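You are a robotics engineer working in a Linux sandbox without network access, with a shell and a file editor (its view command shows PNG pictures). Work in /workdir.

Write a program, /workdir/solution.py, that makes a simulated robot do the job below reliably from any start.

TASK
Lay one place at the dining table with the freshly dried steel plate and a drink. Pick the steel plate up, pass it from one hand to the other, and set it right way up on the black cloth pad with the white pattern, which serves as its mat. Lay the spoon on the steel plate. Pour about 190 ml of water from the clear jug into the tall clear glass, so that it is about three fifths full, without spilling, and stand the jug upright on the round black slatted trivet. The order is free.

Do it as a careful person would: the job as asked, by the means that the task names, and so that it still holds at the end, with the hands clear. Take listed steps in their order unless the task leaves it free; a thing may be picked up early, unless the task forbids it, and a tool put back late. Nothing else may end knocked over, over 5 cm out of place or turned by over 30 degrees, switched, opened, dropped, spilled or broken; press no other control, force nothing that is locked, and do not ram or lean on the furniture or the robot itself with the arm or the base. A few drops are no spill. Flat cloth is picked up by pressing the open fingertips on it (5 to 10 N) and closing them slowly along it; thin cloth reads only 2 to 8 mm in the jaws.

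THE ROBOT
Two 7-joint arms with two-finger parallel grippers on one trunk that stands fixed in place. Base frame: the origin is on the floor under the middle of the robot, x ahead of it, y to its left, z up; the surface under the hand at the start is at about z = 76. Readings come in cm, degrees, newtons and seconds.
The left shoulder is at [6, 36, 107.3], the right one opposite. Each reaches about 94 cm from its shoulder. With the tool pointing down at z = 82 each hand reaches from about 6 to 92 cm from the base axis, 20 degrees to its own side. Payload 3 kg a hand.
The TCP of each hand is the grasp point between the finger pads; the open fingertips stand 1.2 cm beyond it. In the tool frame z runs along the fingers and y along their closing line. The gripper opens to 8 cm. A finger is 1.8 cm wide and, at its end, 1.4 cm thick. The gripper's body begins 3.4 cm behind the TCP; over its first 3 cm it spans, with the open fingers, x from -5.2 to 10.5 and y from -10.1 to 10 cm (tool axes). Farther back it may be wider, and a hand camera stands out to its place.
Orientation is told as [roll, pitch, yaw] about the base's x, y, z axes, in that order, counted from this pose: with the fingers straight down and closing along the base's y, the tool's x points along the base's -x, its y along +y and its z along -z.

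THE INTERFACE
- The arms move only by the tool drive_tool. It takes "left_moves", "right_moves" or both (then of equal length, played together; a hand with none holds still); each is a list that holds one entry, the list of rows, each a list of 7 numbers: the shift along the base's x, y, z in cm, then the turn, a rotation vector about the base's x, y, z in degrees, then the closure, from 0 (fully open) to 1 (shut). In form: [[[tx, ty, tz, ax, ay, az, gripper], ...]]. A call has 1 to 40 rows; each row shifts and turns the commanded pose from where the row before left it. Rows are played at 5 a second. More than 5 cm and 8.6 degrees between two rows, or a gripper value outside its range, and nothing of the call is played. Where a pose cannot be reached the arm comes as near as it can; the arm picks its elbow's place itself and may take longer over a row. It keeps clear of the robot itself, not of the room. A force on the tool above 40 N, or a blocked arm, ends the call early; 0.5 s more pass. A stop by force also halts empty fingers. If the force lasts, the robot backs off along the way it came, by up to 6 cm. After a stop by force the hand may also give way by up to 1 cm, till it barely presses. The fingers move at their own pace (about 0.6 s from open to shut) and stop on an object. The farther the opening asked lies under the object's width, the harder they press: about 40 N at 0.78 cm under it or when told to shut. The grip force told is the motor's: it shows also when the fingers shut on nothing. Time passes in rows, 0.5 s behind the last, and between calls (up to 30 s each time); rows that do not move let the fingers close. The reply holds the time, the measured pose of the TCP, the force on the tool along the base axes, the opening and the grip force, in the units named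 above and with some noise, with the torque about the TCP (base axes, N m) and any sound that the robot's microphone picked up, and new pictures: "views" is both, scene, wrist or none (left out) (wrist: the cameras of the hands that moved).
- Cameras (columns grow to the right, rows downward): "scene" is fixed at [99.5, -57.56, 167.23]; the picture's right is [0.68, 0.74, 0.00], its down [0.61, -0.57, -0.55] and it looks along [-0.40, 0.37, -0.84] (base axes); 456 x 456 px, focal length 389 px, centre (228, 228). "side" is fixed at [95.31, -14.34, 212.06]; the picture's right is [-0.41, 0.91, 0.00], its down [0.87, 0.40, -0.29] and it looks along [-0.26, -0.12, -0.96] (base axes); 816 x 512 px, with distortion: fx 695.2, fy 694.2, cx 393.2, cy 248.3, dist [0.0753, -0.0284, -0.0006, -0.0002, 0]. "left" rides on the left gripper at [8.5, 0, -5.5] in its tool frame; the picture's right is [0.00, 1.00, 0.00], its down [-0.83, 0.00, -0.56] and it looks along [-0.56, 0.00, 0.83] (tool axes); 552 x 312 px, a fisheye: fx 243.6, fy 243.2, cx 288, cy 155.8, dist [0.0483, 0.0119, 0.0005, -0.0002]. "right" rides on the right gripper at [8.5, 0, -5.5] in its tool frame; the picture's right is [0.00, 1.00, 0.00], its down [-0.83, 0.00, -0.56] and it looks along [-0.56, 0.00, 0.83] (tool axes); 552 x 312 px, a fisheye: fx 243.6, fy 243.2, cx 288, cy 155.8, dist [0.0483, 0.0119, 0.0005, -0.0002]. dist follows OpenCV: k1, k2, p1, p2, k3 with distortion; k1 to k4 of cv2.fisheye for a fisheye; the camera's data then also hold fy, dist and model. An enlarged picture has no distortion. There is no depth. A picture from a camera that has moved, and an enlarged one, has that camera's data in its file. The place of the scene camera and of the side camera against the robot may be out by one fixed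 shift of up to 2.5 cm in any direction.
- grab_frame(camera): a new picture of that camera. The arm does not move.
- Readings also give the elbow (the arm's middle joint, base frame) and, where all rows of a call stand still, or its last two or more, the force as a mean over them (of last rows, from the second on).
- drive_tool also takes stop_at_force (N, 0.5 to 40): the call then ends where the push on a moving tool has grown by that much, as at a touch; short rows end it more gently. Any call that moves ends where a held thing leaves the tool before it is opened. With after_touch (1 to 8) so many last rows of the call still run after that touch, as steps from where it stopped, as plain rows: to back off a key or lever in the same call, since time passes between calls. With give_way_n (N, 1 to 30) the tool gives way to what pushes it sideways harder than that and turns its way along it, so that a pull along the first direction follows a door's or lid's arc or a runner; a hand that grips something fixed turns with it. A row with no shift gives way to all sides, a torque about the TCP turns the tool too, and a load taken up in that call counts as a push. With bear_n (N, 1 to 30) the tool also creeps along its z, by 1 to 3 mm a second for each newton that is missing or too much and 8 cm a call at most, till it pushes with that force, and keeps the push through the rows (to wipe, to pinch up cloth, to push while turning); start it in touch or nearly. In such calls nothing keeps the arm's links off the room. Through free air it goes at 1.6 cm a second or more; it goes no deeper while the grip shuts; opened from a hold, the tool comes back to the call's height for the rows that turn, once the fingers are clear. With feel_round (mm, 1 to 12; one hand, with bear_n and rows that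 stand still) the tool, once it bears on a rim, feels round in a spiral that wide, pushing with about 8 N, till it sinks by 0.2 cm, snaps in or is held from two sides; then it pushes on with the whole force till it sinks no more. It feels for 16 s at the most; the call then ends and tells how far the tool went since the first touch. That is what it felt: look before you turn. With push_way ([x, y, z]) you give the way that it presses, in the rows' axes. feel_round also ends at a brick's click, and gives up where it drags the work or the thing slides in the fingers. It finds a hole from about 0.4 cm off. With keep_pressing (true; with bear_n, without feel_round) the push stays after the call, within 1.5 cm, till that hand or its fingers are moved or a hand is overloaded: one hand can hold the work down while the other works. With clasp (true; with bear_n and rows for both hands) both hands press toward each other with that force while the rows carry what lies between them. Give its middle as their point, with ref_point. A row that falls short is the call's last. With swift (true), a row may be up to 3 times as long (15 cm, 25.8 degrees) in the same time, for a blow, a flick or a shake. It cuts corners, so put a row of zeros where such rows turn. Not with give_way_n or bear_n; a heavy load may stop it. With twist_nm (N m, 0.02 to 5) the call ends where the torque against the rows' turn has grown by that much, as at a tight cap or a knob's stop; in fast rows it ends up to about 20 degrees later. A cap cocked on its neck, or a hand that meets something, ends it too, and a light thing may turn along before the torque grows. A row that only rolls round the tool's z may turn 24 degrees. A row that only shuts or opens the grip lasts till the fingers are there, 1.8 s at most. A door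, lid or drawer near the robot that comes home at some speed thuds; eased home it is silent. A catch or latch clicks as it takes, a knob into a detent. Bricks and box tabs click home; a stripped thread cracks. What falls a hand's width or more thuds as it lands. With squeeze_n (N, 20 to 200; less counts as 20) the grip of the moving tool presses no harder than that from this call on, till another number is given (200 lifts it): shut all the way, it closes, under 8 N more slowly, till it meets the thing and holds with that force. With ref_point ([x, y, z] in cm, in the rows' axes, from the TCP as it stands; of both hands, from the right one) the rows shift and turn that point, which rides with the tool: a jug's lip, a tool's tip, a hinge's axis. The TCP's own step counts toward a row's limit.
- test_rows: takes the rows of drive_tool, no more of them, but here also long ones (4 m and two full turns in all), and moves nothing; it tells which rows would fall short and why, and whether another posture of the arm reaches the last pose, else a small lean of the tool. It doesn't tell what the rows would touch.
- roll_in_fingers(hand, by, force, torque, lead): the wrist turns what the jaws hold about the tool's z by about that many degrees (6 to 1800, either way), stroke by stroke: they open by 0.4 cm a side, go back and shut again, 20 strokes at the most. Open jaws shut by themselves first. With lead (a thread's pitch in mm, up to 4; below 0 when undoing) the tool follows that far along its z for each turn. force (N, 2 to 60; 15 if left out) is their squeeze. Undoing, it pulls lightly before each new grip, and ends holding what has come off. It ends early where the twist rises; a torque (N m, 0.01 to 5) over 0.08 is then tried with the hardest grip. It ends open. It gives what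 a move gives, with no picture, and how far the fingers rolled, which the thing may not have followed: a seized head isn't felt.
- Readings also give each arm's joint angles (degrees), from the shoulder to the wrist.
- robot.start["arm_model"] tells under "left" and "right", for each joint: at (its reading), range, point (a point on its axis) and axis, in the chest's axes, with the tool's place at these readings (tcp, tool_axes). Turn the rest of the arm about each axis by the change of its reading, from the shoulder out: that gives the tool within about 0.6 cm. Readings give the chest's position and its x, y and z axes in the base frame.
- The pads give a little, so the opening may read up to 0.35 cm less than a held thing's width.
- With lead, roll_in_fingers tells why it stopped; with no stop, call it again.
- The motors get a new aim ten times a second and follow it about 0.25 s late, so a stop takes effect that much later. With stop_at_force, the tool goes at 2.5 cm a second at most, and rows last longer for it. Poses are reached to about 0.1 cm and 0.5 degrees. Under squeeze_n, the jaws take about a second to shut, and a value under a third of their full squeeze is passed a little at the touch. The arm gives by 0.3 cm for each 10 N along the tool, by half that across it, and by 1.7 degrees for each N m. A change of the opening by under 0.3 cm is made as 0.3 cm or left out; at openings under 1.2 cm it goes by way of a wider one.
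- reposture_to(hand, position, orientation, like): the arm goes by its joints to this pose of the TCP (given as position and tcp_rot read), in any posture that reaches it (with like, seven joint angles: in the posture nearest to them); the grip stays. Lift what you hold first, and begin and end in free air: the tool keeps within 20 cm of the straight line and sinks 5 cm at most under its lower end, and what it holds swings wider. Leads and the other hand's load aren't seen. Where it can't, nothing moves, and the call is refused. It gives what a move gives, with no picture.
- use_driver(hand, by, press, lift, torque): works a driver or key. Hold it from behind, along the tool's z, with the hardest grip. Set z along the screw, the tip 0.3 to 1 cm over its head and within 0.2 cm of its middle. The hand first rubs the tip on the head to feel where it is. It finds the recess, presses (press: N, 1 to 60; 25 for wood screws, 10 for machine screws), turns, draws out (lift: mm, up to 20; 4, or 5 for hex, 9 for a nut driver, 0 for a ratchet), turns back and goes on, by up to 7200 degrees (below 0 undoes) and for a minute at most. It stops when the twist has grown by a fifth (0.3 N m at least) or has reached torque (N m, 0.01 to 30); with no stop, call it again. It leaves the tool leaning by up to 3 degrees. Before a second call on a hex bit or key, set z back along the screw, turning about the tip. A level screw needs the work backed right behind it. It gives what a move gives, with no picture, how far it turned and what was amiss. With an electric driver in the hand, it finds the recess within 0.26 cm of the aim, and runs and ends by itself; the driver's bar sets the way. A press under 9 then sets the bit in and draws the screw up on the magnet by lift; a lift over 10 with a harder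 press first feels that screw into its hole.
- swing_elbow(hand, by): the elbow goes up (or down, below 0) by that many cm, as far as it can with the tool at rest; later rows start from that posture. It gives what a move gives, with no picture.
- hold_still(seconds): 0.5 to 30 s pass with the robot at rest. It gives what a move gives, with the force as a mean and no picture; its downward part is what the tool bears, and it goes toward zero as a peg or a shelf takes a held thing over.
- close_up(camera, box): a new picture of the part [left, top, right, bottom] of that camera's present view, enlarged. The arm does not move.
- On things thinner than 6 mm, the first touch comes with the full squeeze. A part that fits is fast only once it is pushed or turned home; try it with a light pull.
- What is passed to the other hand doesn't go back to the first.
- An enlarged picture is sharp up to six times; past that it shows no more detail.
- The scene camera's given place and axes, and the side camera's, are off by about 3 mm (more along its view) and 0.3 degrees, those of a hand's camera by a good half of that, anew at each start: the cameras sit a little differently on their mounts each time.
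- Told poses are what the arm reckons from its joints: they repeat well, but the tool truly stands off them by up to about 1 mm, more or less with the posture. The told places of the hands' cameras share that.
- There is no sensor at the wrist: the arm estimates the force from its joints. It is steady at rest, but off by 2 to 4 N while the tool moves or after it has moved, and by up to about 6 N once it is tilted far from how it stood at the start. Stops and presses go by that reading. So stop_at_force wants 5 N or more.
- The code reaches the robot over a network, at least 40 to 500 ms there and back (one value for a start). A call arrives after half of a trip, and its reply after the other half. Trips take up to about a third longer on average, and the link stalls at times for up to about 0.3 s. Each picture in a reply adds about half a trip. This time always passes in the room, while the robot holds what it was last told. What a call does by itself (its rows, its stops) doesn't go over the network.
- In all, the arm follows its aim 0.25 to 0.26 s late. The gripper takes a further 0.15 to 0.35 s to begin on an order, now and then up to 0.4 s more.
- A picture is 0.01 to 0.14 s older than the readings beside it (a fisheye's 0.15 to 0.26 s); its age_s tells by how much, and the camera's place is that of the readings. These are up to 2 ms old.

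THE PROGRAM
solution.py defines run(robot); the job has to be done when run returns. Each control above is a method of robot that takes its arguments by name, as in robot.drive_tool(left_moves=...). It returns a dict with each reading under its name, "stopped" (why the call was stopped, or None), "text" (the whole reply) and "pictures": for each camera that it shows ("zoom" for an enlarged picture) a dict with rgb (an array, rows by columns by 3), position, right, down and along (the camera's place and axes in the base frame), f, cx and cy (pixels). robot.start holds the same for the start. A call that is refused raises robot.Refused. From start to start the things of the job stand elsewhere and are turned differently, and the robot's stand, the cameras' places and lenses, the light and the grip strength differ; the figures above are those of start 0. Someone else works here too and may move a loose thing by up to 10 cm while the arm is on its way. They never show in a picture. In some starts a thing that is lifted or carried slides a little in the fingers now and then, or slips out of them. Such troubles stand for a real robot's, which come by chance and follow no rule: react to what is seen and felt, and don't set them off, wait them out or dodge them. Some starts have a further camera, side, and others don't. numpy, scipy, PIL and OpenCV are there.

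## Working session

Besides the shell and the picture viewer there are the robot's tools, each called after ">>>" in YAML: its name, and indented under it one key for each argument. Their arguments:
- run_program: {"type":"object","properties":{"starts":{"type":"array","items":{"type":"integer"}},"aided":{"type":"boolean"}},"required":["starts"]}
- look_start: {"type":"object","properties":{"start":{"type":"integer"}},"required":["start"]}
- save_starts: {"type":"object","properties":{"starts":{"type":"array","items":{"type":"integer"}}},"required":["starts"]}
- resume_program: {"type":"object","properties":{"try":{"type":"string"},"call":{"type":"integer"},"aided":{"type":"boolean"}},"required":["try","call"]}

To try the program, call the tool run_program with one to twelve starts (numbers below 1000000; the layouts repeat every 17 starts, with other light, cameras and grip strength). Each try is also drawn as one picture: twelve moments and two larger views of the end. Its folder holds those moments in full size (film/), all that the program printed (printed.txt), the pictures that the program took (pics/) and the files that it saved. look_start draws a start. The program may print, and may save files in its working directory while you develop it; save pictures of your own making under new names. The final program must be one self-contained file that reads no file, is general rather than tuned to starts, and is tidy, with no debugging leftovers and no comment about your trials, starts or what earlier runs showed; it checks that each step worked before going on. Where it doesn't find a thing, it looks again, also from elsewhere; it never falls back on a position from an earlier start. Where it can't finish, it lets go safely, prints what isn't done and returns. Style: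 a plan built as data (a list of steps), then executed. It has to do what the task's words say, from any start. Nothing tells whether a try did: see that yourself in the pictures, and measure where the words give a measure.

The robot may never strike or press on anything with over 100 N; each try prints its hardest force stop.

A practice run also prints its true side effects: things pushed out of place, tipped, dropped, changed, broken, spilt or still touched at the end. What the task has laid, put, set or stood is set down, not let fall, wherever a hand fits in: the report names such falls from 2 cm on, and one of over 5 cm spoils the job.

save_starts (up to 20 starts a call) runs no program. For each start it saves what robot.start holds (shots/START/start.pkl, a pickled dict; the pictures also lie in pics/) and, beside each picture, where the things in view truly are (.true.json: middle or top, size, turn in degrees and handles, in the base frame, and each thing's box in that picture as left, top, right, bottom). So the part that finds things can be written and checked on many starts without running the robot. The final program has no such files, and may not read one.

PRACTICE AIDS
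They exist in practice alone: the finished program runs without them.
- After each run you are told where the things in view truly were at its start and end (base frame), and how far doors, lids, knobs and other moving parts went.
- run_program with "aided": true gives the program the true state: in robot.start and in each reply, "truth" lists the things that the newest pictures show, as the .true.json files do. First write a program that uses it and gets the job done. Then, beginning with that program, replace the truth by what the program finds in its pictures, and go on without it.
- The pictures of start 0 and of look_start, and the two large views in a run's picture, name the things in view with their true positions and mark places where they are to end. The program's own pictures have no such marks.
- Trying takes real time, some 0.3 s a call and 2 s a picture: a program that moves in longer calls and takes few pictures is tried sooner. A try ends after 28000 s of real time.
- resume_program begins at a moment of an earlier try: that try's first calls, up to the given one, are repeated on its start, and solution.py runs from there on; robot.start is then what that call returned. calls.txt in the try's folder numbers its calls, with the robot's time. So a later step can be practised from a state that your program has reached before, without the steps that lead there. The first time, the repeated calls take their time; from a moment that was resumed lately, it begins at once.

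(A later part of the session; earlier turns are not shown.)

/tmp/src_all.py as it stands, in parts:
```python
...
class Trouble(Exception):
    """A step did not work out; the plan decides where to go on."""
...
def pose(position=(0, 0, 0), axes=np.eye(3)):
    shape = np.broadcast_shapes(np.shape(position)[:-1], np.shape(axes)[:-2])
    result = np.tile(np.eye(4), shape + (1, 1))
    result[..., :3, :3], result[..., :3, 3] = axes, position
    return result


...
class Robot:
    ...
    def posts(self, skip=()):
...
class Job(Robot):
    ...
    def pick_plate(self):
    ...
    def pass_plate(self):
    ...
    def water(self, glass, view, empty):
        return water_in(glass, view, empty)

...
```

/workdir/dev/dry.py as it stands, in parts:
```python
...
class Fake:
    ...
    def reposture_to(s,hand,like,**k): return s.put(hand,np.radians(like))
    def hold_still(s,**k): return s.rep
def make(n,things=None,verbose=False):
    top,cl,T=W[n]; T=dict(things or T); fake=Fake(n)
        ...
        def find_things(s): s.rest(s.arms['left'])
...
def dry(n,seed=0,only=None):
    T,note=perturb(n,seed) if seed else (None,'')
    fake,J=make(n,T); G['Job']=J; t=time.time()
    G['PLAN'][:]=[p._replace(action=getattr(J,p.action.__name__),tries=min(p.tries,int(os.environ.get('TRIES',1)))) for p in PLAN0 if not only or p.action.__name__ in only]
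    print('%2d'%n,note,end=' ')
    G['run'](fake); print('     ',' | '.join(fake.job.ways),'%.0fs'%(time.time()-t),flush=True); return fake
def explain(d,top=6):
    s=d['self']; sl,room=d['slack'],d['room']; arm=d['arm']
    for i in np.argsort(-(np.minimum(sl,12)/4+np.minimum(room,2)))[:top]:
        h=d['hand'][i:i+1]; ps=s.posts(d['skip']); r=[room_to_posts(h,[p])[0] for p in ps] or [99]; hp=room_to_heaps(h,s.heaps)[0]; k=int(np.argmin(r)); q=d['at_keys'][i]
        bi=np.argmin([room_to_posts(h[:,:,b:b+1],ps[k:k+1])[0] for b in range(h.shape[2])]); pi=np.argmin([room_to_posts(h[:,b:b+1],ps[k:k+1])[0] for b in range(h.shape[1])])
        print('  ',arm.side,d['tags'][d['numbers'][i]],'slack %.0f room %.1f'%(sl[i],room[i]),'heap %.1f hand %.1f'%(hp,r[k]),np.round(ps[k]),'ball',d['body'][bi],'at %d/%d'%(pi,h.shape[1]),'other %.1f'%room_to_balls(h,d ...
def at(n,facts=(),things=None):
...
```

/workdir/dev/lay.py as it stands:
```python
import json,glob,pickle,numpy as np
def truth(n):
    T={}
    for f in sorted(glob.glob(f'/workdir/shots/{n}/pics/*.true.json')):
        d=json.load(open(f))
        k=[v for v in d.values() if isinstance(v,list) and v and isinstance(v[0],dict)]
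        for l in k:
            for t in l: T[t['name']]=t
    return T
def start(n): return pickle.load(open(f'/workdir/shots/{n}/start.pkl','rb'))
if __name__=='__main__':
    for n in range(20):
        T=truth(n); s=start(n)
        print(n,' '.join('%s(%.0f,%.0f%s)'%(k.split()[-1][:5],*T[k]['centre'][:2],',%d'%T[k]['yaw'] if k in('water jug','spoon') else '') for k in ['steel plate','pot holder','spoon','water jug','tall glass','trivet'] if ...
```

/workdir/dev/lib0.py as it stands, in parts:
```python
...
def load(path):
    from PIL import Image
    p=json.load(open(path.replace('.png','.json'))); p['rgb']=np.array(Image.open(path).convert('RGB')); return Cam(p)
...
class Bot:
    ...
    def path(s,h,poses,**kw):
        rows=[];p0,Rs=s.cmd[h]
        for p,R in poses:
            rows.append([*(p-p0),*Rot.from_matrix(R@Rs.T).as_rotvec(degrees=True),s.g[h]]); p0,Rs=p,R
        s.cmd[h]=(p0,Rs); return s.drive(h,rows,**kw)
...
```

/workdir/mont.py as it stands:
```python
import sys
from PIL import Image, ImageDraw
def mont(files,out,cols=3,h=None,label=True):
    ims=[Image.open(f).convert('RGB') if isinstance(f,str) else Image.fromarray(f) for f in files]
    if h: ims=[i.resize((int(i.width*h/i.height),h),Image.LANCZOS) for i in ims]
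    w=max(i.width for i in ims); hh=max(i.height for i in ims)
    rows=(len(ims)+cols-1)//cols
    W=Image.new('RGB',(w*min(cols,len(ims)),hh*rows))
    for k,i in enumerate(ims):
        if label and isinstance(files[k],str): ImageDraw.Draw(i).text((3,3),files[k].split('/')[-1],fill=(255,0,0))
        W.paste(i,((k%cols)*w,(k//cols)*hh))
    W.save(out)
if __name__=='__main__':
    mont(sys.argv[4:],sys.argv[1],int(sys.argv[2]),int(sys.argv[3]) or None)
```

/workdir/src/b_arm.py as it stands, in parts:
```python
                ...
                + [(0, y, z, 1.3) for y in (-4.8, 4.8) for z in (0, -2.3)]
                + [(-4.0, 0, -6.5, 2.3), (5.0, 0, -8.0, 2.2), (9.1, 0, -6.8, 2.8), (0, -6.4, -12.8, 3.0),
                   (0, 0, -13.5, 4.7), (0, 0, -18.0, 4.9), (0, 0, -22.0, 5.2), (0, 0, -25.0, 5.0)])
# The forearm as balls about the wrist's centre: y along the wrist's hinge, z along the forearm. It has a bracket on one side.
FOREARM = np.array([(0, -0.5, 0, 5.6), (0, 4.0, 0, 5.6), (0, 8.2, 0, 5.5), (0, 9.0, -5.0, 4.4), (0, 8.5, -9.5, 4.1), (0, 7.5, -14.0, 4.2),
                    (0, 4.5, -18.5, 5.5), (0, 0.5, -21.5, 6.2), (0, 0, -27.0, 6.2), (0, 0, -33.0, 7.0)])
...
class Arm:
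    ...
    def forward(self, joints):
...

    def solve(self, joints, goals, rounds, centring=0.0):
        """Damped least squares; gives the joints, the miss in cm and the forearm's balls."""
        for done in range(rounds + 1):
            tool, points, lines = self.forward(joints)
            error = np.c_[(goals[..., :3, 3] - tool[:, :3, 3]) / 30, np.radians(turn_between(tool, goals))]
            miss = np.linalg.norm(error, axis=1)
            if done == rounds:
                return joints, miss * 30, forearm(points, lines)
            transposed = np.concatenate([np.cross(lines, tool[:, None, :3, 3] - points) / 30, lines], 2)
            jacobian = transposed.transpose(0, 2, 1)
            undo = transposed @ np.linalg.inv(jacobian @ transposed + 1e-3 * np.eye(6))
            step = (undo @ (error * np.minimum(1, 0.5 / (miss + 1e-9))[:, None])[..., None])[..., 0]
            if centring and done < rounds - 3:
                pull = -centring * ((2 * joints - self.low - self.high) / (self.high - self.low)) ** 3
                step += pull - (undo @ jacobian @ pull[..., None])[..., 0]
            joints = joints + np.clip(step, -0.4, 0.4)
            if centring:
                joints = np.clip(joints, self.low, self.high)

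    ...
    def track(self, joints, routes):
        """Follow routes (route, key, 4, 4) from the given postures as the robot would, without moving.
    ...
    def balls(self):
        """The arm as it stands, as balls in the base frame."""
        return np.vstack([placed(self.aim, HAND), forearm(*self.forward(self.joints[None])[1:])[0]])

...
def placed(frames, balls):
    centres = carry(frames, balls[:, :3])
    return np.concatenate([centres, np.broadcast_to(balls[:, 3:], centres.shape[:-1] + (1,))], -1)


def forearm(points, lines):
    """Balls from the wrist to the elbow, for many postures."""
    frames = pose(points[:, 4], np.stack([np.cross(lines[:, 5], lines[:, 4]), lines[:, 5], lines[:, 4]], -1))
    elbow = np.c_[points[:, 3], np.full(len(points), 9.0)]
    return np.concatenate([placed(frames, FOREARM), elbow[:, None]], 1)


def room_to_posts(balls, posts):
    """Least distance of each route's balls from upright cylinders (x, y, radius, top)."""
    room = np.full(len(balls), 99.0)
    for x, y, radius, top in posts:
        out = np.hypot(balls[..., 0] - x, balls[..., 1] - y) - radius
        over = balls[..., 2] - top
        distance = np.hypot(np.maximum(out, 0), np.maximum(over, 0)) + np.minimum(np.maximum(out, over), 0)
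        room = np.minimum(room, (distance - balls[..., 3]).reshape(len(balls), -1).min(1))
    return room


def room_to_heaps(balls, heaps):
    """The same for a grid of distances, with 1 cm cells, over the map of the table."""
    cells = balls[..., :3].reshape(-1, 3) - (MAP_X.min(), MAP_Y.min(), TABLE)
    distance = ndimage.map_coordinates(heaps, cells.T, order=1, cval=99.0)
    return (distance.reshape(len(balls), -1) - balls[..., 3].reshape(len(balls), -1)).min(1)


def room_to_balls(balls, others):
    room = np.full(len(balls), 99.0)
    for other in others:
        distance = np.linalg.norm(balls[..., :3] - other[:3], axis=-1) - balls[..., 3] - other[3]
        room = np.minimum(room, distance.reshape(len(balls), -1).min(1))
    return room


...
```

View /tmp/v/a.png

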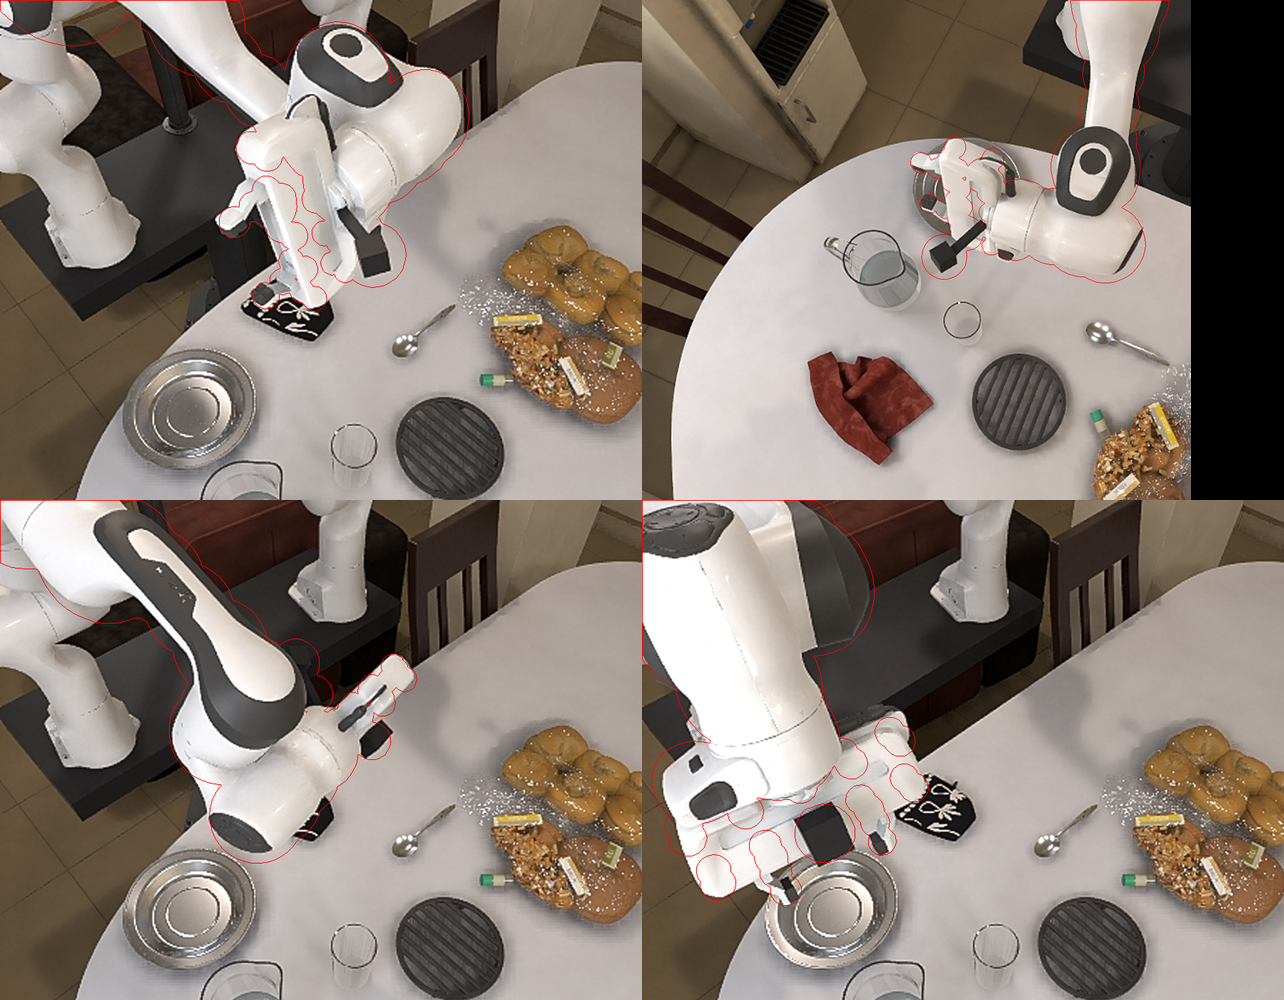

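```bash
cd /workdir; export OMP_NUM_THREADS=1; (python dev/dry.py 0,1,2,3,4,5,6,7,8 > /tmp/d1.txt 2>&1 & python dev/dry.py 9,10,11,12,13,14,15,16 > /tmp/d2.txt 2>&1; wait); cat /tmp/d1.txt /tmp/d2.txt | cut -c1-330; python dev/lay.py | cut -c1-130 | head -17
```

```text
 0  pass_plate: there is no free way to pass the plate
Traceback (most recent call last):
  File "/workdir/dev/dry.py", line 87, in <module>
    for seed in (map(int,sys.argv[2].split(',')) if len(sys.argv)>2 else [0]): dry(n,seed,os.environ.get('ONLY'))
                                                                               ~~~^^^^^^^^^^^^^^^^^^^^^^^^^^^^^^^
  File "/workdir/dev/dry.py", line 75, in dry
    G['run'](fake); print('     ',' | '.join(fake.job.ways),'%.0fs'%(time.time()-t),flush=True); return fake
    ~~~~~~~~^^^^^^
  File "/tmp/src_all.py", line 1436, in run
    step.action(job)
    ~~~~~~~~~~~^^^^^
  File "/tmp/src_all.py", line 1278, in pick_jug
    self.find(name)
    ~~~~~~~~~^^^^^^
  File "/tmp/src_all.py", line 961, in find
    pictures = searches.pop(0) or self.survey(SURVEYS[-1 - len(searches)], arms)
                                  ~~~~~~~~~~~^^^^^^^^^^^^^^^^^^^^^^^^^^^^^^^^^^^
  File "/tmp/src_all.py", line 949, in survey
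    views.append(self.link.picture(arm.side))
                 ~~~~~~~~~~~~~~~~~^^^^^^^^^^
  File "/tmp/src_all.py", line 453, in picture
    return View(self.robot.grab_frame(camera=camera)['pictures'][camera])
                ^^^^^^^^^^^^^^^^^^^^^
AttributeError: 'Fake' object has no attribute 'grab_frame'
 9  pass_plate: there is no free way to pass the plate
Traceback (most recent call last):
  File "/workdir/dev/dry.py", line 87, in <module>
    for seed in (map(int,sys.argv[2].split(',')) if len(sys.argv)>2 else [0]): dry(n,seed,os.environ.get('ONLY'))
                                                                               ~~~^^^^^^^^^^^^^^^^^^^^^^^^^^^^^^^
  File "/workdir/dev/dry.py", line 75, in dry
    G['run'](fake); print('     ',' | '.join(fake.job.ways),'%.0fs'%(time.time()-t),flush=True); return fake
    ~~~~~~~~^^^^^^
  File "/tmp/src_all.py", line 1436, in run
    step.action(job)
    ~~~~~~~~~~~^^^^^
  File "/tmp/src_all.py", line 1278, in pick_jug
    self.find(name)
    ~~~~~~~~~^^^^^^
  File "/tmp/src_all.py", line 961, in find
    pictures = searches.pop(0) or self.survey(SURVEYS[-1 - len(searches)], arms)
                                  ~~~~~~~~~~~^^^^^^^^^^^^^^^^^^^^^^^^^^^^^^^^^^^
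  File "/tmp/src_all.py", line 949, in survey
    views.append(self.link.picture(arm.side))
                 ~~~~~~~~~~~~~~~~~^^^^^^^^^^
  File "/tmp/src_all.py", line 453, in picture
    return View(self.robot.grab_frame(camera=camera)['pictures'][camera])
                ^^^^^^^^^^^^^^^^^^^^^
AttributeError: 'Fake' object has no attribute 'grab_frame'
0 plate(54,-45) holde(48,-18) spoon(70,-2,-90) jug(78,-52,-90) glass(80,-32) trive(89,-17) [ 48.   3. 120.] [ 49. -40. 120.] [100.
1 plate(51,-33) holde(48,-8) spoon(70,8,-90) jug(78,-42,-90) glass(68,-23) trive(92,-8) [ 58.   5. 123.] [ 54. -36. 114.] [113.  4
2 plate(51,-38) holde(48,-13) spoon(70,3,-90) jug(75,-34,55) glass(94,-14) trive(79,-11) [ 64.  15. 122.] [ 50. -40. 120.] [ 65. -
3 plate(44,-41) holde(38,-13) spoon(60,3,-90) jug(68,-47,-90) glass(53,-17) trive(69,-11) [ 33.   4. 115.] [ 42. -41. 114.] [ 79. 
4 plate(41,-33) holde(38,-8) spoon(60,8,-90) jug(68,-31,127) glass(52,-9) trive(75,-8) [ 48.   3. 122.] [ 44. -29. 115.] [102. -19
5 plate(50,-45) holde(44,-18) spoon(65,-2,-90) jug(73,-52,-90) glass(72,-20) trive(91,-19) [ 62.   4. 112.] [ 47. -40. 121.] [113.
6 plate(41,-48) holde(38,-23) spoon(60,-7,-90) jug(67,-43,-170) glass(67,-29) trive(90,-26) [ 33.  -3. 115.] [ 47. -47. 115.] [111
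7 plate(48,-44) holde(44,-18) spoon(65,-2,-90) jug(73,-52,-90) glass(90,-24) trive(74,-16) [ 49.   1. 114.] [ 35. -41. 112.] [ 79.
8 plate(42,-39) holde(38,-18) spoon(60,-2,-90) jug(68,-42,-91) glass(64,-26) trive(83,-18) [ 53.   3. 116.] [ 44. -42. 122.] [ 85.
9 plate(54,-44) holde(48,-18) spoon(70,-2,-90) jug(78,-52,-90) glass(86,-31) trive(79,-16) [ 52.   1. 117.] [ 43. -37. 112.] [111.
10 plate(53,-42) holde(48,-18) spoon(70,-2,-90) jug(79,-44,180) glass(64,-22) trive(91,-19) [ 53.   6. 122.] [ 41. -46. 118.] [117
11 plate(46,-30) holde(44,-8) spoon(65,8,-90) jug(73,-42,-90) glass(65,-21) trive(86,-8) [ 56.   3. 116.] [ 49. -45. 118.] [ 93. -
12 plate(46,-38) holde(44,-13) spoon(65,3,-90) jug(73,-47,-90) glass(66,-29) trive(74,-11) [ 56.   6. 122.] [ 49. -40. 122.] [103.
13 plate(51,-38) holde(48,-13) spoon(70,3,-90) jug(78,-47,-90) glass(68,-32) trive(91,-14) [ 33.   4. 115.] [ 47. -39. 117.] [113.
14 plate(46,-43) holde(44,-18) spoon(65,-2,-90) jug(73,-52,-90) glass(79,-36) trive(90,-17) [ 34.  -3. 117.] [ 37. -38. 122.] [100
15 plate(46,-48) holde(44,-23) spoon(65,-7,-90) jug(73,-57,-90) glass(58,-29) trive(74,-21) [ 33.  -5. 112.] [ 44. -47. 120.] [101
16 plate(54,-41) holde(48,-13) spoon(70,3,-90) jug(78,-47,-90) glass(94,-21) trive(79,-11) [ 67.   9. 116.] [ 42. -42. 121.] [104.
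```

```bash
cd /workdir && python - <<'EOF'
p='dev/dry.py'; s=open(p).read()
s=s.replace("""'other %.1f'%room_to_balls(h,d['avoid'])[0],""","""'other %.1f'%room_to_balls(h,d['avoid'])[0],'LINK post %.1f heap %.1f oth %.1f low %.1f'%(room_to_posts(lk,s.posts())[0],room_to_heaps(lk,s.heaps)[0],room_to_balls(lk,d['avoid'])[0],(lk[...,2]-lk[...,3]).min()-76),""")
s=s.replace("h=d['hand'][i:i+1];","h=d['hand'][i:i+1]; lk=arm.track(d['joints'][i:i+1],d['keys'][d['numbers'][i:i+1]])[2];")
s=s.replace("def hold_still(s,**k): return s.rep","def hold_still(s,**k): return s.rep\n    def grab_frame(s,**k): raise Trouble('dry: no pictures')")
open(p,'w').write(s)
EOF
cat > /tmp/t.py <<'EOF'
import sys; sys.argv=['x']; sys.path.insert(0,'/workdir/dev'); import dry; from dry import *
fake,J=make(0); j=J(fake); j.find_things(); j.pick_plate(); DBG.append(0)
try: j.pass_plate()
except Trouble as e: print(e)
print(len(DBG))
for d in DBG[1:4]: explain(d); print()
EOF
OMP_NUM_THREADS=1 python /tmp/t.py
```

```text
there is no free way to pass the plate
10
   right (3, 20, -130) slack 12 room 7.5 heap 27.9 hand 7.5 [ 78. -50.   6.  97.] ball [-10.1   7.9   7.    1.2] at 0/18 other 38.0 LINK post 19.0 heap 90.0 oth 43.5 low 25.6 keyslack [44. 45. 12.] [-17. -20.  30. 162. 105.  36. -38.]
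   right (3, 20, -110) slack 21 room 7.5 heap 27.9 hand 7.5 [ 78. -50.   6.  97.] ball [-10.1   7.9   7.    1.2] at 0/18 other 37.8 LINK post 19.0 heap 90.0 oth 47.2 low 25.6 keyslack [44. 45. 21.] [-23. -11.  25. 153.  79.  50. -41.]
   right (3, 20, -90) slack 34 room 7.5 heap 27.9 hand 7.5 [ 78. -50.   6.  97.] ball [-10.1   7.9   7.    1.2] at 0/18 other 37.7 LINK post 19.0 heap 90.0 oth 49.8 low 25.6 keyslack [44. 45. 34.] [-27.   1.  24. 140.  59.  61. -44.]
   right (3, 20, -70) slack 44 room 7.5 heap 27.9 hand 7.5 [ 78. -50.   6.  97.] ball [-10.1   7.9   7.    1.2] at 0/18 other 37.6 LINK post 19.0 heap 90.0 oth 50.1 low 25.6 keyslack [44. 45. 49.] [-40.  17.  10. 130.  34.  49. -46.]
   right (3, 27, -110) slack 22 room 7.5 heap 27.9 hand 7.5 [ 78. -50.   6.  97.] ball [-10.1   7.9   7.    1.2] at 0/18 other 33.6 LINK post 19.0 heap 90.0 oth 43.9 low 25.6 keyslack [44. 49. 22.] [-23. -21.  22. 152.  73.  57. -30.]
   right (3, 27, -90) slack 36 room 7.5 heap 27.9 hand 7.5 [ 78. -50.   6.  97.] ball [-10.1   7.9   7.    1.2] at 0/18 other 33.5 LINK post 19.0 heap 90.0 oth 48.9 low 25.6 keyslack [44. 49. 36.] [-27.  -7.  22. 138.  57.  69. -37.]

   left (180, 1, 60) slack 19 room -7.4 heap 15.5 hand 15.7 [ 89. -17.   9.  78.] ball [ 9.1  0.  -6.8  2.8] at 25/26 other 9.1 LINK post -3.6 heap 13.7 oth 5.5 low -6.4 keyslack [29. 24. 22. 28. 19. 20. 22. 26.] [ -24.   79.   67.  104.   -3.   40. -190.]
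   left (180, 1, 120) slack -6 room -3.7 heap 19.8 hand 25.4 [ 89. -17.   9.  78.] ball [ 9.1  0.  -6.8  2.8] at 6/26 other 9.6 LINK post 5.4 heap 8.1 oth 17.3 low -2.7 keyslack [ 3. -3. -1. 15. -6. -2.  5. 14.] [ -51.  -76.  111.  135.  170.   58. -195.]
   left (210, 1, 120) slack -6 room -3.7 heap 27.7 hand 32.4 [ 89. -17.   9.  78.] ball [ 9.1  0.  -6.8  2.8] at 25/26 other 9.6 LINK post 5.4 heap 7.9 oth 17.3 low -2.8 keyslack [10.  2.  3. 15. -6. -2.  5. 14.] [ -51.  -76.  111.  135.  170.   58. -195.]
   left (210, 1, 60) slack 12 room -8.5 heap 15.5 hand 15.7 [ 89. -17.   9.  78.] ball [ 9.1  0.  -6.8  2.8] at 25/26 other 9.1 LINK post -3.6 heap 13.8 oth -2.9 low -6.5 keyslack [23. 16. 12. 28. 18. 19. 22. 25.] [ -38.   81.   82.  139.    4.  -21. -184.]
   left (210, -1, 60) slack 32 room -10.3 heap 15.5 hand 20.9 [ 89. -17.   9.  78.] ball [-4.   0.  -6.5  2.3] at 25/26 other 9.1 LINK post -0.7 heap 14.6 oth 0.2 low -9.3 keyslack [33. 39. 48. 47. 41. 39. 36. 32.] [ -0.  52.  39. 103.  31.  40. -28.]
   left (180, -1, 60) slack 31 room -10.4 heap 15.5 hand 20.9 [ 89. -17.   9.  78.] ball [-4.   0.  -6.5  2.3] at 25/26 other 9.1 LINK post -0.3 heap 9.9 oth 14.6 low -9.4 keyslack [66. 58. 53. 46. 40. 38. 35. 31.] [  1.  51.  38. 103.  33.  40. -29.]

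   left (150, 1, 60) slack 19 room -7.4 heap 15.5 hand 15.7 [ 89. -17.   9.  78.] ball [ 9.1  0.  -6.8  2.8] at 22/23 other 9.2 LINK post -3.6 heap 13.5 oth 5.1 low -6.4 keyslack [28. 22. 21. 28. 19. 20. 22. 26.] [ -24.   79.   67.  104.   -3.   40. -190.]
   left (180, 1, 60) slack 18 room -7.5 heap 15.5 hand 15.7 [ 89. -17.   9.  78.] ball [ 9.1  0.  -6.8  2.8] at 22/23 other 9.2 LINK post -3.6 heap 13.8 oth -2.3 low -6.5 keyslack [31. 23. 21. 28. 18. 19. 22. 25.] [ -24.   79.   67.  104.   -2.   40. -191.]
   left (180, 1, 120) slack -6 room -3.6 heap 25.1 hand 29.7 [ 89. -17.   9.  78.] ball [ 9.1  0.  -6.8  2.8] at 6/23 other 10.8 LINK post 5.5 heap 6.4 oth 17.5 low -2.7 keyslack [ 8.  1.  3. 15. -6. -2.  5. 14.] [ -51.  -76.  111.  135.  170.   58. -195.]
   left (150, 1, 120) slack -6 room -3.9 heap 18.4 hand 22.8 [ 89. -17.   9.  78.] ball [ 9.1  0.  -6.8  2.8] at 6/23 other 10.4 LINK post 5.3 heap 8.4 oth 17.4 low -2.9 keyslack [-6. -2.  1. 16. -6. -2.  5. 15.] [ -52.  -75.  111.  135.  170.   58. -196.]
   left (210, 1, 120) slack -6 room -3.9 heap 27.7 hand 32.4 [ 89. -17.   9.  78.] ball [ 9.1  0.  -6.8  2.8] at 22/23 other 10.8 LINK post 5.3 heap 14.1 oth 17.3 low -3.0 keyslack [15. -2. -4. 16. -6. -2.  5. 15.] [ -52.  -75.  111.  135.  170.   58. -196.]
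   left (150, -1, 60) slack 31 room -10.4 heap 15.5 hand 20.9 [ 89. -17.   9.  78.] ball [-4.   0.  -6.5  2.3] at 22/23 other 9.2 LINK post -0.3 heap 6.5 oth 13.2 low -9.4 keyslack [55. 49. 46. 46. 40. 38. 35. 31.] [  1.  51.  38. 103.  33.  40. -29.]
```

```bash
cd /workdir && sed -n 60,64p runs/023_start0/calls.txt | cut -c1-300; grep -n " way \|==" runs/023_start0/log.txt | head -12; python mont.py /tmp/v/a.png 3 400 runs/023_start0/film/0[1-3]*.png runs/023_start3/film/0[3-5]*.png
```

```text
60 91.4 s drive_tool
61 94.3 s reposture_to
62 95.2 s drive_tool
63 95.3 s test_rows
64 96.4 s hold_still
1:[0] == find_things t 0.0 cpu 0
8:[36] == pick_plate t 46.1 cpu 10
11:[44]  way the plate right (260, 1) merit 11.6 of 15 [-38.  -8.  12. 126.  10.  64. -21.]
17:[56] == pass_plate t 79.9 cpu 11
21:[63]  way take the plate left (180, -1, 90) merit 11.0 of 7 [-28.  -3.  49. 132.  94.  66. -38.]
27:[74] == set_plate t 112.2 cpu 12
35:[99] == pick_spoon t 151.7 cpu 15
38:[107]  way the spoon right (1, 0) merit 11.5 of 26 [  2.  40.  38.  72. -24.  77. -51.]
41:[115] == lay_spoon t 178.4 cpu 20
47:[130] == pick_jug t 205.3 cpu 21
51:[147]  way turn the jug right -60 merit 9.8 of 2 [ -20.   42.    5.   51.   -4.   87. -105.]
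58:[166]  way the jug's handle right (0, 1, 24) merit 64.0 of 1 [  -1.    2.    1.  129. -118.   62.   48.]
```

View /tmp/v/a.png

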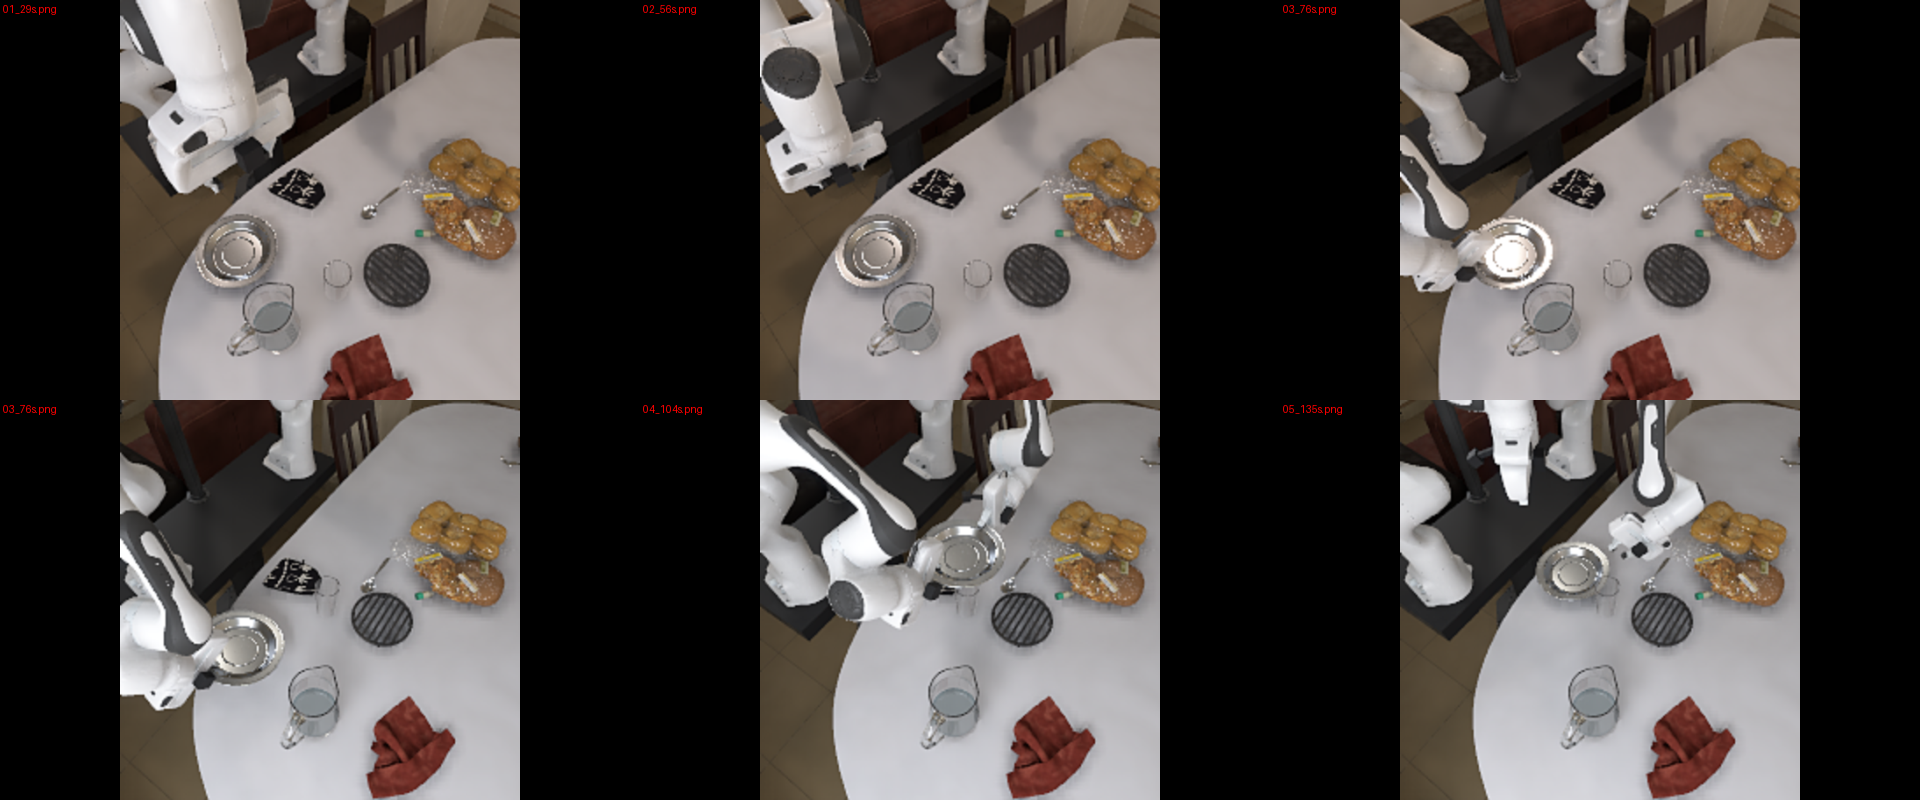

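```bash
cd /workdir && python -c "
import sys; sys.path.insert(0,'dev'); import lay, numpy as np
np.set_printoptions(suppress=True,precision=2,linewidth=200)
s=lay.start(0); m=s['arm_model']['left']
for k in ('at','range','axis'): print(k); print(np.array(m[k]).T)
"
cat > /tmp/t.py <<'EOF'
import sys; sys.argv=['x']; sys.path.insert(0,'/workdir/dev'); import dry; from dry import *
fake,J=make(0); j=J(fake); a=j.arms['left']
T,p,l=a.forward(np.radians([[-28,-3,49,132,94,66,-38]])); print(T[0]); print(p[0]); print(l[0]*10)
EOF
python /tmp/t.py; python mont.py /tmp/v/a.png 2 640 runs/023_start3/film/04*.png start0/pics/000_side.png
```

```text
at
[ 31.05  -4.48   6.67 104.67   0.52  79.77  37.58]
range
[[-164.  -99. -164.    6. -164.  -33. -209.]
 [ 164.   99.  164.  174.  164.  179.  119.]]
axis
[[ 0.    0.52  0.07  0.61 -0.78  0.61 -0.  ]
 [ 0.    0.86 -0.04  0.79  0.6   0.79  0.  ]
 [-1.    0.   -1.    0.01  0.18  0.    1.  ]]
[[ -1.    0.    0.   52. ]
 [ -0.    0.2  -1.    1.9]
 [ -0.   -1.   -0.2 110.4]
 [  0.    0.    0.    1. ]]
[[  6.   36.  107.3]
 [  6.   36.  107.3]
 [  4.5  35.2 138.9]
 [ 12.2  32.3 139.1]
 [ 44.9  20.5 120.8]
 [ 44.9  20.5 120.8]
 [ 51.9  11.5 112.9]]
[[  0.    0.  -10. ]
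 [ -4.7   8.8   0. ]
 [  0.5   0.2 -10. ]
 [  3.6   9.3   0.4]
 [ -7.2   2.5   6.4]
 [ -6.1   1.9  -7.7]
 [ -0.1   9.7   2.5]]
```

View /tmp/v/a.png

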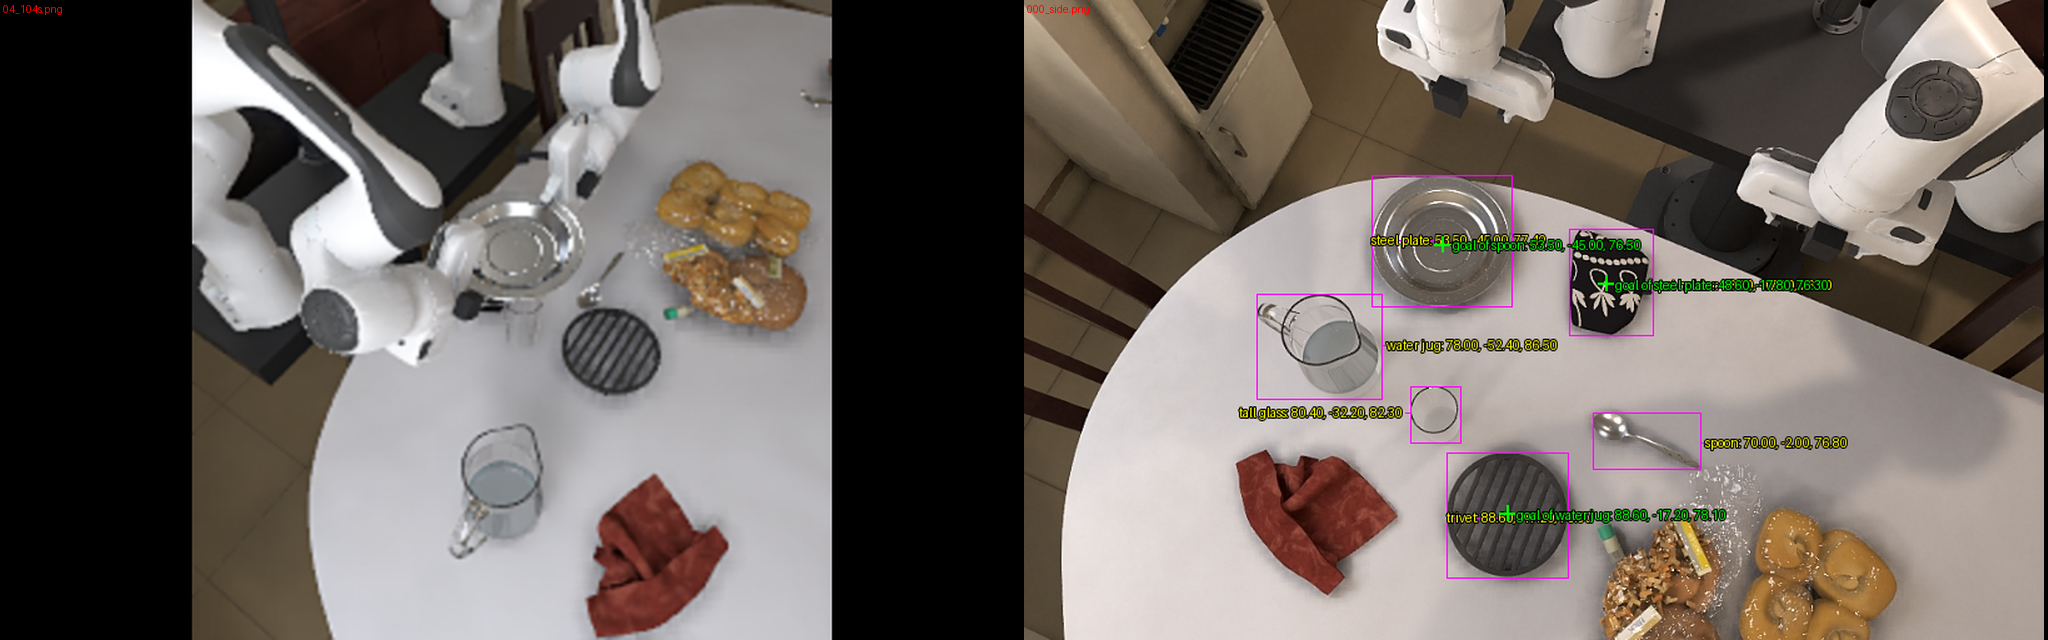

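```bash
cd /workdir && python - <<'EOF'
p='src/b_arm.py'; s=open(p).read()
s=s.replace("(9.1, 0, -6.8, 2.8), (0, -6.4, -12.8, 3.0),\n","(9.1, 0, -6.8, 2.8), (0, -6.4, -12.8, 3.0), (0, 6.4, -12.8, 3.0),\n")
a=s.index('def forearm('); b=s.index('def room_to_posts')
s=s[:a]+s[b:]
s=s.replace("forearm(points, lines)","self.forearm(points, lines)").replace("forearm(*self.forward","self.forearm(*self.forward")
s=s.replace('''    def solve(self, joints, goals''','''    def forearm(self, points, lines):
        """Balls from the wrist to the elbow; the left arm is the right one's mirror image."""
        along, hinge = (1 if self.side == 'right' else -1) * lines[:, 4:6].transpose(1, 0, 2)
        frames = pose(points[:, 4], np.stack([np.cross(hinge, along), hinge, along], -1))
        return np.concatenate([placed(frames, FOREARM), np.c_[points[:, 3], np.full(len(points), 9.0)][:, None]], 1)

    def solve(self, joints, goals''')
open(p,'w').write(s)
EOF
export OMP_NUM_THREADS=1; (python dev/dry.py 0,1,2,3,4,5,6,7,8 > /tmp/d1.txt 2>&1 & python dev/dry.py 9,10,11,12,13,14,15,16 > /tmp/d2.txt 2>&1; wait); cat /tmp/d1.txt /tmp/d2.txt | cut -c1-330
```

```text
 0  The place is laid, with 185 ml in the glass.
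      plate:r (260, 1) 12/15 | plate:l (180, -1, 90) 11/7 | spoon:r (1, 180) 11/25 | jug:r -120 8/1 | handle:r (0, -1, 24) 62/1 | pour 170 12 | glass:l (300, 52) 8/10 | down r 140 11 6s
 1  The place is laid, with 185 ml in the glass.
      plate:r (260, 1) 12/8 | plate:l (180, -1, 90) 11/7 | spoon:l (-1, 210) 9/12 | jug:r -45 10/3 | handle:r (0, 1, 24) 63/1 | pour 240 12 | glass:l (280, 34) 9/10 | down r 225 10 6s
 2  The place is laid, with 185 ml in the glass.
      plate:r (260, 1) 12/10 | plate:l (180, -1, 90) 11/5 | spoon:r (1, 0) 11/25 | jug:r 120 7/1 | handle:r (0, 1, 24) 63/2 | pour 220 12 | glass:l (300, 52) 7/1 | down r 215 12 6s
 3  The place is laid, with 185 ml in the glass.
      plate:r (260, 1) 11/7 | plate:l (180, -1, 90) 11/7 | spoon:r (1, 300) 11/21 | jug:r -195 8/2 | handle:r (0, -1, 24) 63/1 | pour 90 11 | glass:l (240, 52) 5/6 | down r 75 12 8s
 4  The place is laid, with 185 ml in the glass.
      plate:r (300, 1) 10/9 | plate:l (180, -1, 60) 11/7 | spoon:r (1, 30) 12/11 | jug:r -45 9/2 | handle:r (0, -1, 24) 57/1 | pour 100 11 | glass:l (240, 52) 7/8 | down r 55 8 8s
 5  The place is laid, with 185 ml in the glass.
      plate:r (260, 1) 12/11 | plate:l (180, -1, 90) 11/5 | spoon:r (1, 0) 11/15 | jug:r -195 8/2 | handle:r (0, -1, 24) 57/1 | pour 80 11 | glass:l (280, 52) 3/2 | down r 95 7 7s
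 6  The place is laid, with 185 ml in the glass.
      plate:r (260, 1) 12/8 | plate:l (180, -1, 90) 11/6 | spoon:r (1, 0) 9/9 | jug:r 45 11/1 | handle:r (0, 1, 24) 56/1 | pour 210 10 | glass:l (260, 42) 8/6 | down r 190 8 6s
 7  The place is laid, with 185 ml in the glass.
      plate:r (260, 1) 12/10 | plate:l (180, -1, 90) 11/5 | spoon:r (1, 0) 11/15 | jug:r -120 9/2 | handle:r (0, -1, 24) 64/2 | pour 170 12 | glass:l (300, 52) 5/8 | down r 190 12 7s
 8  The place is laid, with 185 ml in the glass.
      plate:r (280, 1) 11/8 | plate:l (180, -1, 90) 11/6 | spoon:r (1, 0) 10/19 | jug:r -45 10/2 | handle:r (0, 1, 24) 61/1 | pour 210 12 | glass:l (260, 42) 8/6 | down r 195 10 6s
 9  The place is laid, with 185 ml in the glass.
      plate:r (260, 1) 12/14 | plate:l (180, -1, 90) 11/7 | spoon:r (1, 180) 11/25 | jug:r -120 8/1 | handle:r (0, -1, 24) 64/1 | pour 170 12 | glass:l (300, 52) 5/10 | down r 180 12 7s
10  The place is laid, with 185 ml in the glass.
      plate:r (260, 1) 12/9 | plate:l (180, -1, 90) 11/7 | spoon:r (1, 180) 11/25 | jug:r 45 10/1 | handle:r (0, 1, 24) 60/1 | pour 240 10 | glass:l (280, 34) 9/9 | down r 200 10 7s
11  The place is laid, with 185 ml in the glass.
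      plate:r (280, 1) 11/5 | plate:l (180, -1, 90) 11/7 | spoon:r (1, 180) 12/26 | jug:r -45 10/3 | handle:r (0, 1, 24) 63/1 | pour 220 11 | glass:l (260, 34) 8/6 | down r 205 11 6s
12  The place is laid, with 185 ml in the glass.
      plate:r (260, 1) 11/9 | plate:l (180, -1, 90) 11/7 | spoon:r (1, 0) 11/14 | jug:r -45 10/2 | handle:r (0, 1, 24) 63/1 | pour 210 11 | glass:l (260, 42) 8/6 | down r 215 12 8s
13  The place is laid, with 185 ml in the glass.
      plate:r (260, 1) 12/10 | plate:l (180, -1, 90) 11/5 | spoon:r (1, 0) 11/25 | jug:r -45 10/2 | handle:r (0, 1, 24) 59/1 | pour 230 12 | glass:l (260, 34) 8/10 | down r 235 11 7s
14  The place is laid, with 185 ml in the glass.
      plate:r (260, 1) 12/16 | plate:l (180, -1, 90) 11/5 | spoon:r (1, 0) 11/15 | jug:r -90 9/1 | handle:r (0, 1, 24) 64/2 | pour 190 12 | glass:l (280, 52) 3/1 | down r 215 11 7s
15  pour: there is no free way to watch the glass
Not done: glass filled
      plate:r (260, 1) 12/8 | plate:l (180, -1, 90) 11/6 | spoon:r (1, 300) 11/18 | jug:r -195 8/2 | handle:r (0, -1, 24) 58/1 | pour 40 11 | down r 55 12 8s
16  The place is laid, with 185 ml in the glass.
      plate:r (260, 1) 12/13 | plate:l (180, -1, 90) 11/5 | spoon:r (1, 0) 11/25 | jug:r -105 9/1 | handle:r (0, -1, 24) 64/2 | pour 170 12 | glass:l (300, 52) 5/5 | down r 185 12 8s
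```

```bash
cd /workdir && sed -n '/== pour/,$p' runs/023_start5/log.txt | cut -c1-220 | head -50; ls runs/023_start5/keep runs/023_start0/keep | tr '\n' ' '; cat > /tmp/t.py <<'EOF'
import glob,pickle,sys; sys.path.insert(0,'/workdir'); from mont import mont
ims=[]
for r in ('023_start0','023_start5'):
    fs=sorted(glob.glob(f'/workdir/runs/{r}/keep/*water.pkl'))
    for f in (fs[0],fs[-4],fs[-2],fs[-1]): ims.append(pickle.load(open(f,'rb'))[1]['rgb'])
mont(ims,'/tmp/v/a.png',4,400)
EOF
python /tmp/t.py
```

```text
[177] == pour t 299.0 cpu 26
[188]  way watch the glass left (280, 52) merit 3.3 of 2 [-27.  11.  45. 104.  25.  55. -76.]
[193]   refine [0.13, 0.1] shift [ 4.2 -0.  -1.4] turn [ -0.7  -9.3 -20.8]
[193]  in hand jug False w 6.64 err [-0.1  0.1 -0.3] tilt 43.7/42 yaw 80/74.0
[199]  water 0 tilt 45.8/44 Fz -8.09
[203]  water 0 tilt 47.8/46 Fz -7.66
[207]  water 0 tilt 49.7/48 Fz -7.71
[211]  water 0 tilt 51.8/50 Fz -8.66
[215]  water 0 tilt 53.4/52 Fz -7.78
[219]  water 0 tilt 55.2/54 Fz -8.95
[223]  water 0 tilt 57.6/56 Fz -9.28
[227]  water 0 tilt 59.1/58 Fz -9.29
[231]  water 0 tilt 61.3/60 Fz -8.08
[235]  water 0 tilt 63.1/62 Fz -10.29
[239]  water 311 tilt 64.9/64 Fz -8.95
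[242]  water 25 tilt 0.3/1 Fz -8.02
[244] == stand_jug t 378.0 cpu 28
[248]  measure trivet 0.60 [ 91.2 -19.6  76. ] yaw 0 err [ 0.2 -0.3] yaw 0.0 true z 76.9 tilt 0
[258]   text drive_tool ['the right forearm leant on something, up to 4 N']
[260]   text drive_tool ['the right forearm leant on something, up to 10 N']
[261]   text hold_still ['the right forearm leant on something, up to 10 N']
[262]   text drive_tool ['the right forearm leant on something, up to 29 N']
[263]   text hold_still ['the right forearm leant on something, up to 34 N']
[264]   text drive_tool ['the right forearm leant on something, up to 45 N', 'stopped in row 1 (right hand): the arm was blocked (forearm on something outside); the commanded pose is now the measured one']
[264] TROUBLE the right hand was stopped: stopped in row 1 (right hand): the arm was blocked (forearm on something outside); the commanded pose is now the measured one
[265]   text hold_still ['the right forearm leant on something, up to 27 N']
[265] == stand_jug t 406.7 cpu 28
[266]   text reposture_to ['the right forearm leant on something, up to 26 N']
[267]   text drive_tool ['the right forearm leant on something, up to 26 N']
[268]   text hold_still ['the right forearm leant on something, up to 25 N']
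[269]  measure trivet 0.20 [ 82.4 -18.2  76. ] yaw 0 err [-8.6  1.1] yaw 0.0 true z 76.9 tilt 0
[270]   text reposture_to ['the right forearm leant on something, up to 27 N']
[271]   text drive_tool ['the right forearm leant on something, up to 24 N']
[272]   text hold_still ['the right forearm leant on something, up to 24 N']
[274]   text reposture_to ['the right forearm leant on something, up to 24 N']
[275]   text drive_tool ['the right forearm leant on something, up to 24 N']
[276]   text hold_still ['the right forearm leant on something, up to 24 N']
[278]   text reposture_to ['the right forearm leant on something, up to 25 N']
[279]   text drive_tool ['the right forearm leant on something, up to 25 N']
[280]   text hold_still ['the right forearm leant on something, up to 23 N']
[281]  measure trivet 0.20 [93.9 10.5 76. ] yaw 0 err [ 2.9 29.8] yaw 0.0 true z 76.9 tilt 0
[282]   text reposture_to ['the right forearm leant on something, up to 28 N']
[283]   text drive_tool ['the right forearm leant on something, up to 25 N']
[284]   text hold_still ['the right forearm leant on something, up to 21 N']
[285]  measure trivet 0.20 [ 95.2 -43.1  76. ] yaw 0 err [  4.2 -23.8] yaw 0.0 true z 76.9 tilt 0
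[286]   text reposture_to ['the right forearm leant on something, up to 22 N']
[287]   text drive_tool ['the right forearm leant on something, up to 22 N']
[288]   text hold_still ['the right forearm leant on something, up to 22 N']
[289]  measure trivet 0.21 [ 95.6 -41.1  76. ] yaw 0 err [  4.6 -21.8] yaw 0.0 true z 76.9 tilt 0
[290]   text reposture_to ['the right forearm leant on something, up to 24 N']
runs/023_start0/keep: 047_refine.pkl 056_refine.pkl 059_refine.pkl 067_refine.pkl 082_refine.pkl 130_refine.pkl 150_refine.pkl 169_refine.pkl 173_refine.pkl 188_refine.pkl 194_water.pkl 198_water.pkl 202_water.pkl 206_water.pkl 210_water.pkl 214_water.pkl 218_water.pkl 222_water.pkl 226_water.pkl 230_water.pkl 234_water.pkl 238_water.pkl 242_water.pkl 246_water.pkl 250_water.pkl 254_water.pkl 258_water.pkl 262_water.pkl 266_water.pkl 270_water.pkl 273_water.pkl  runs/023_start5/keep: 047_refine.pkl 056_refine.pkl 059_refine.pkl 067_refine.pkl 082_refine.pkl 130_refine.pkl 150_refine.pkl 170_refine.pkl 173_refine.pkl 193_refine.pkl 199_water.pkl 203_water.pkl 207_water.pkl 211_water.pkl 215_water.pkl 219_water.pkl 223_water.pkl 227_water.pkl 231_water.pkl 235_water.pkl 239_water.pkl 242_water.pkl 
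```

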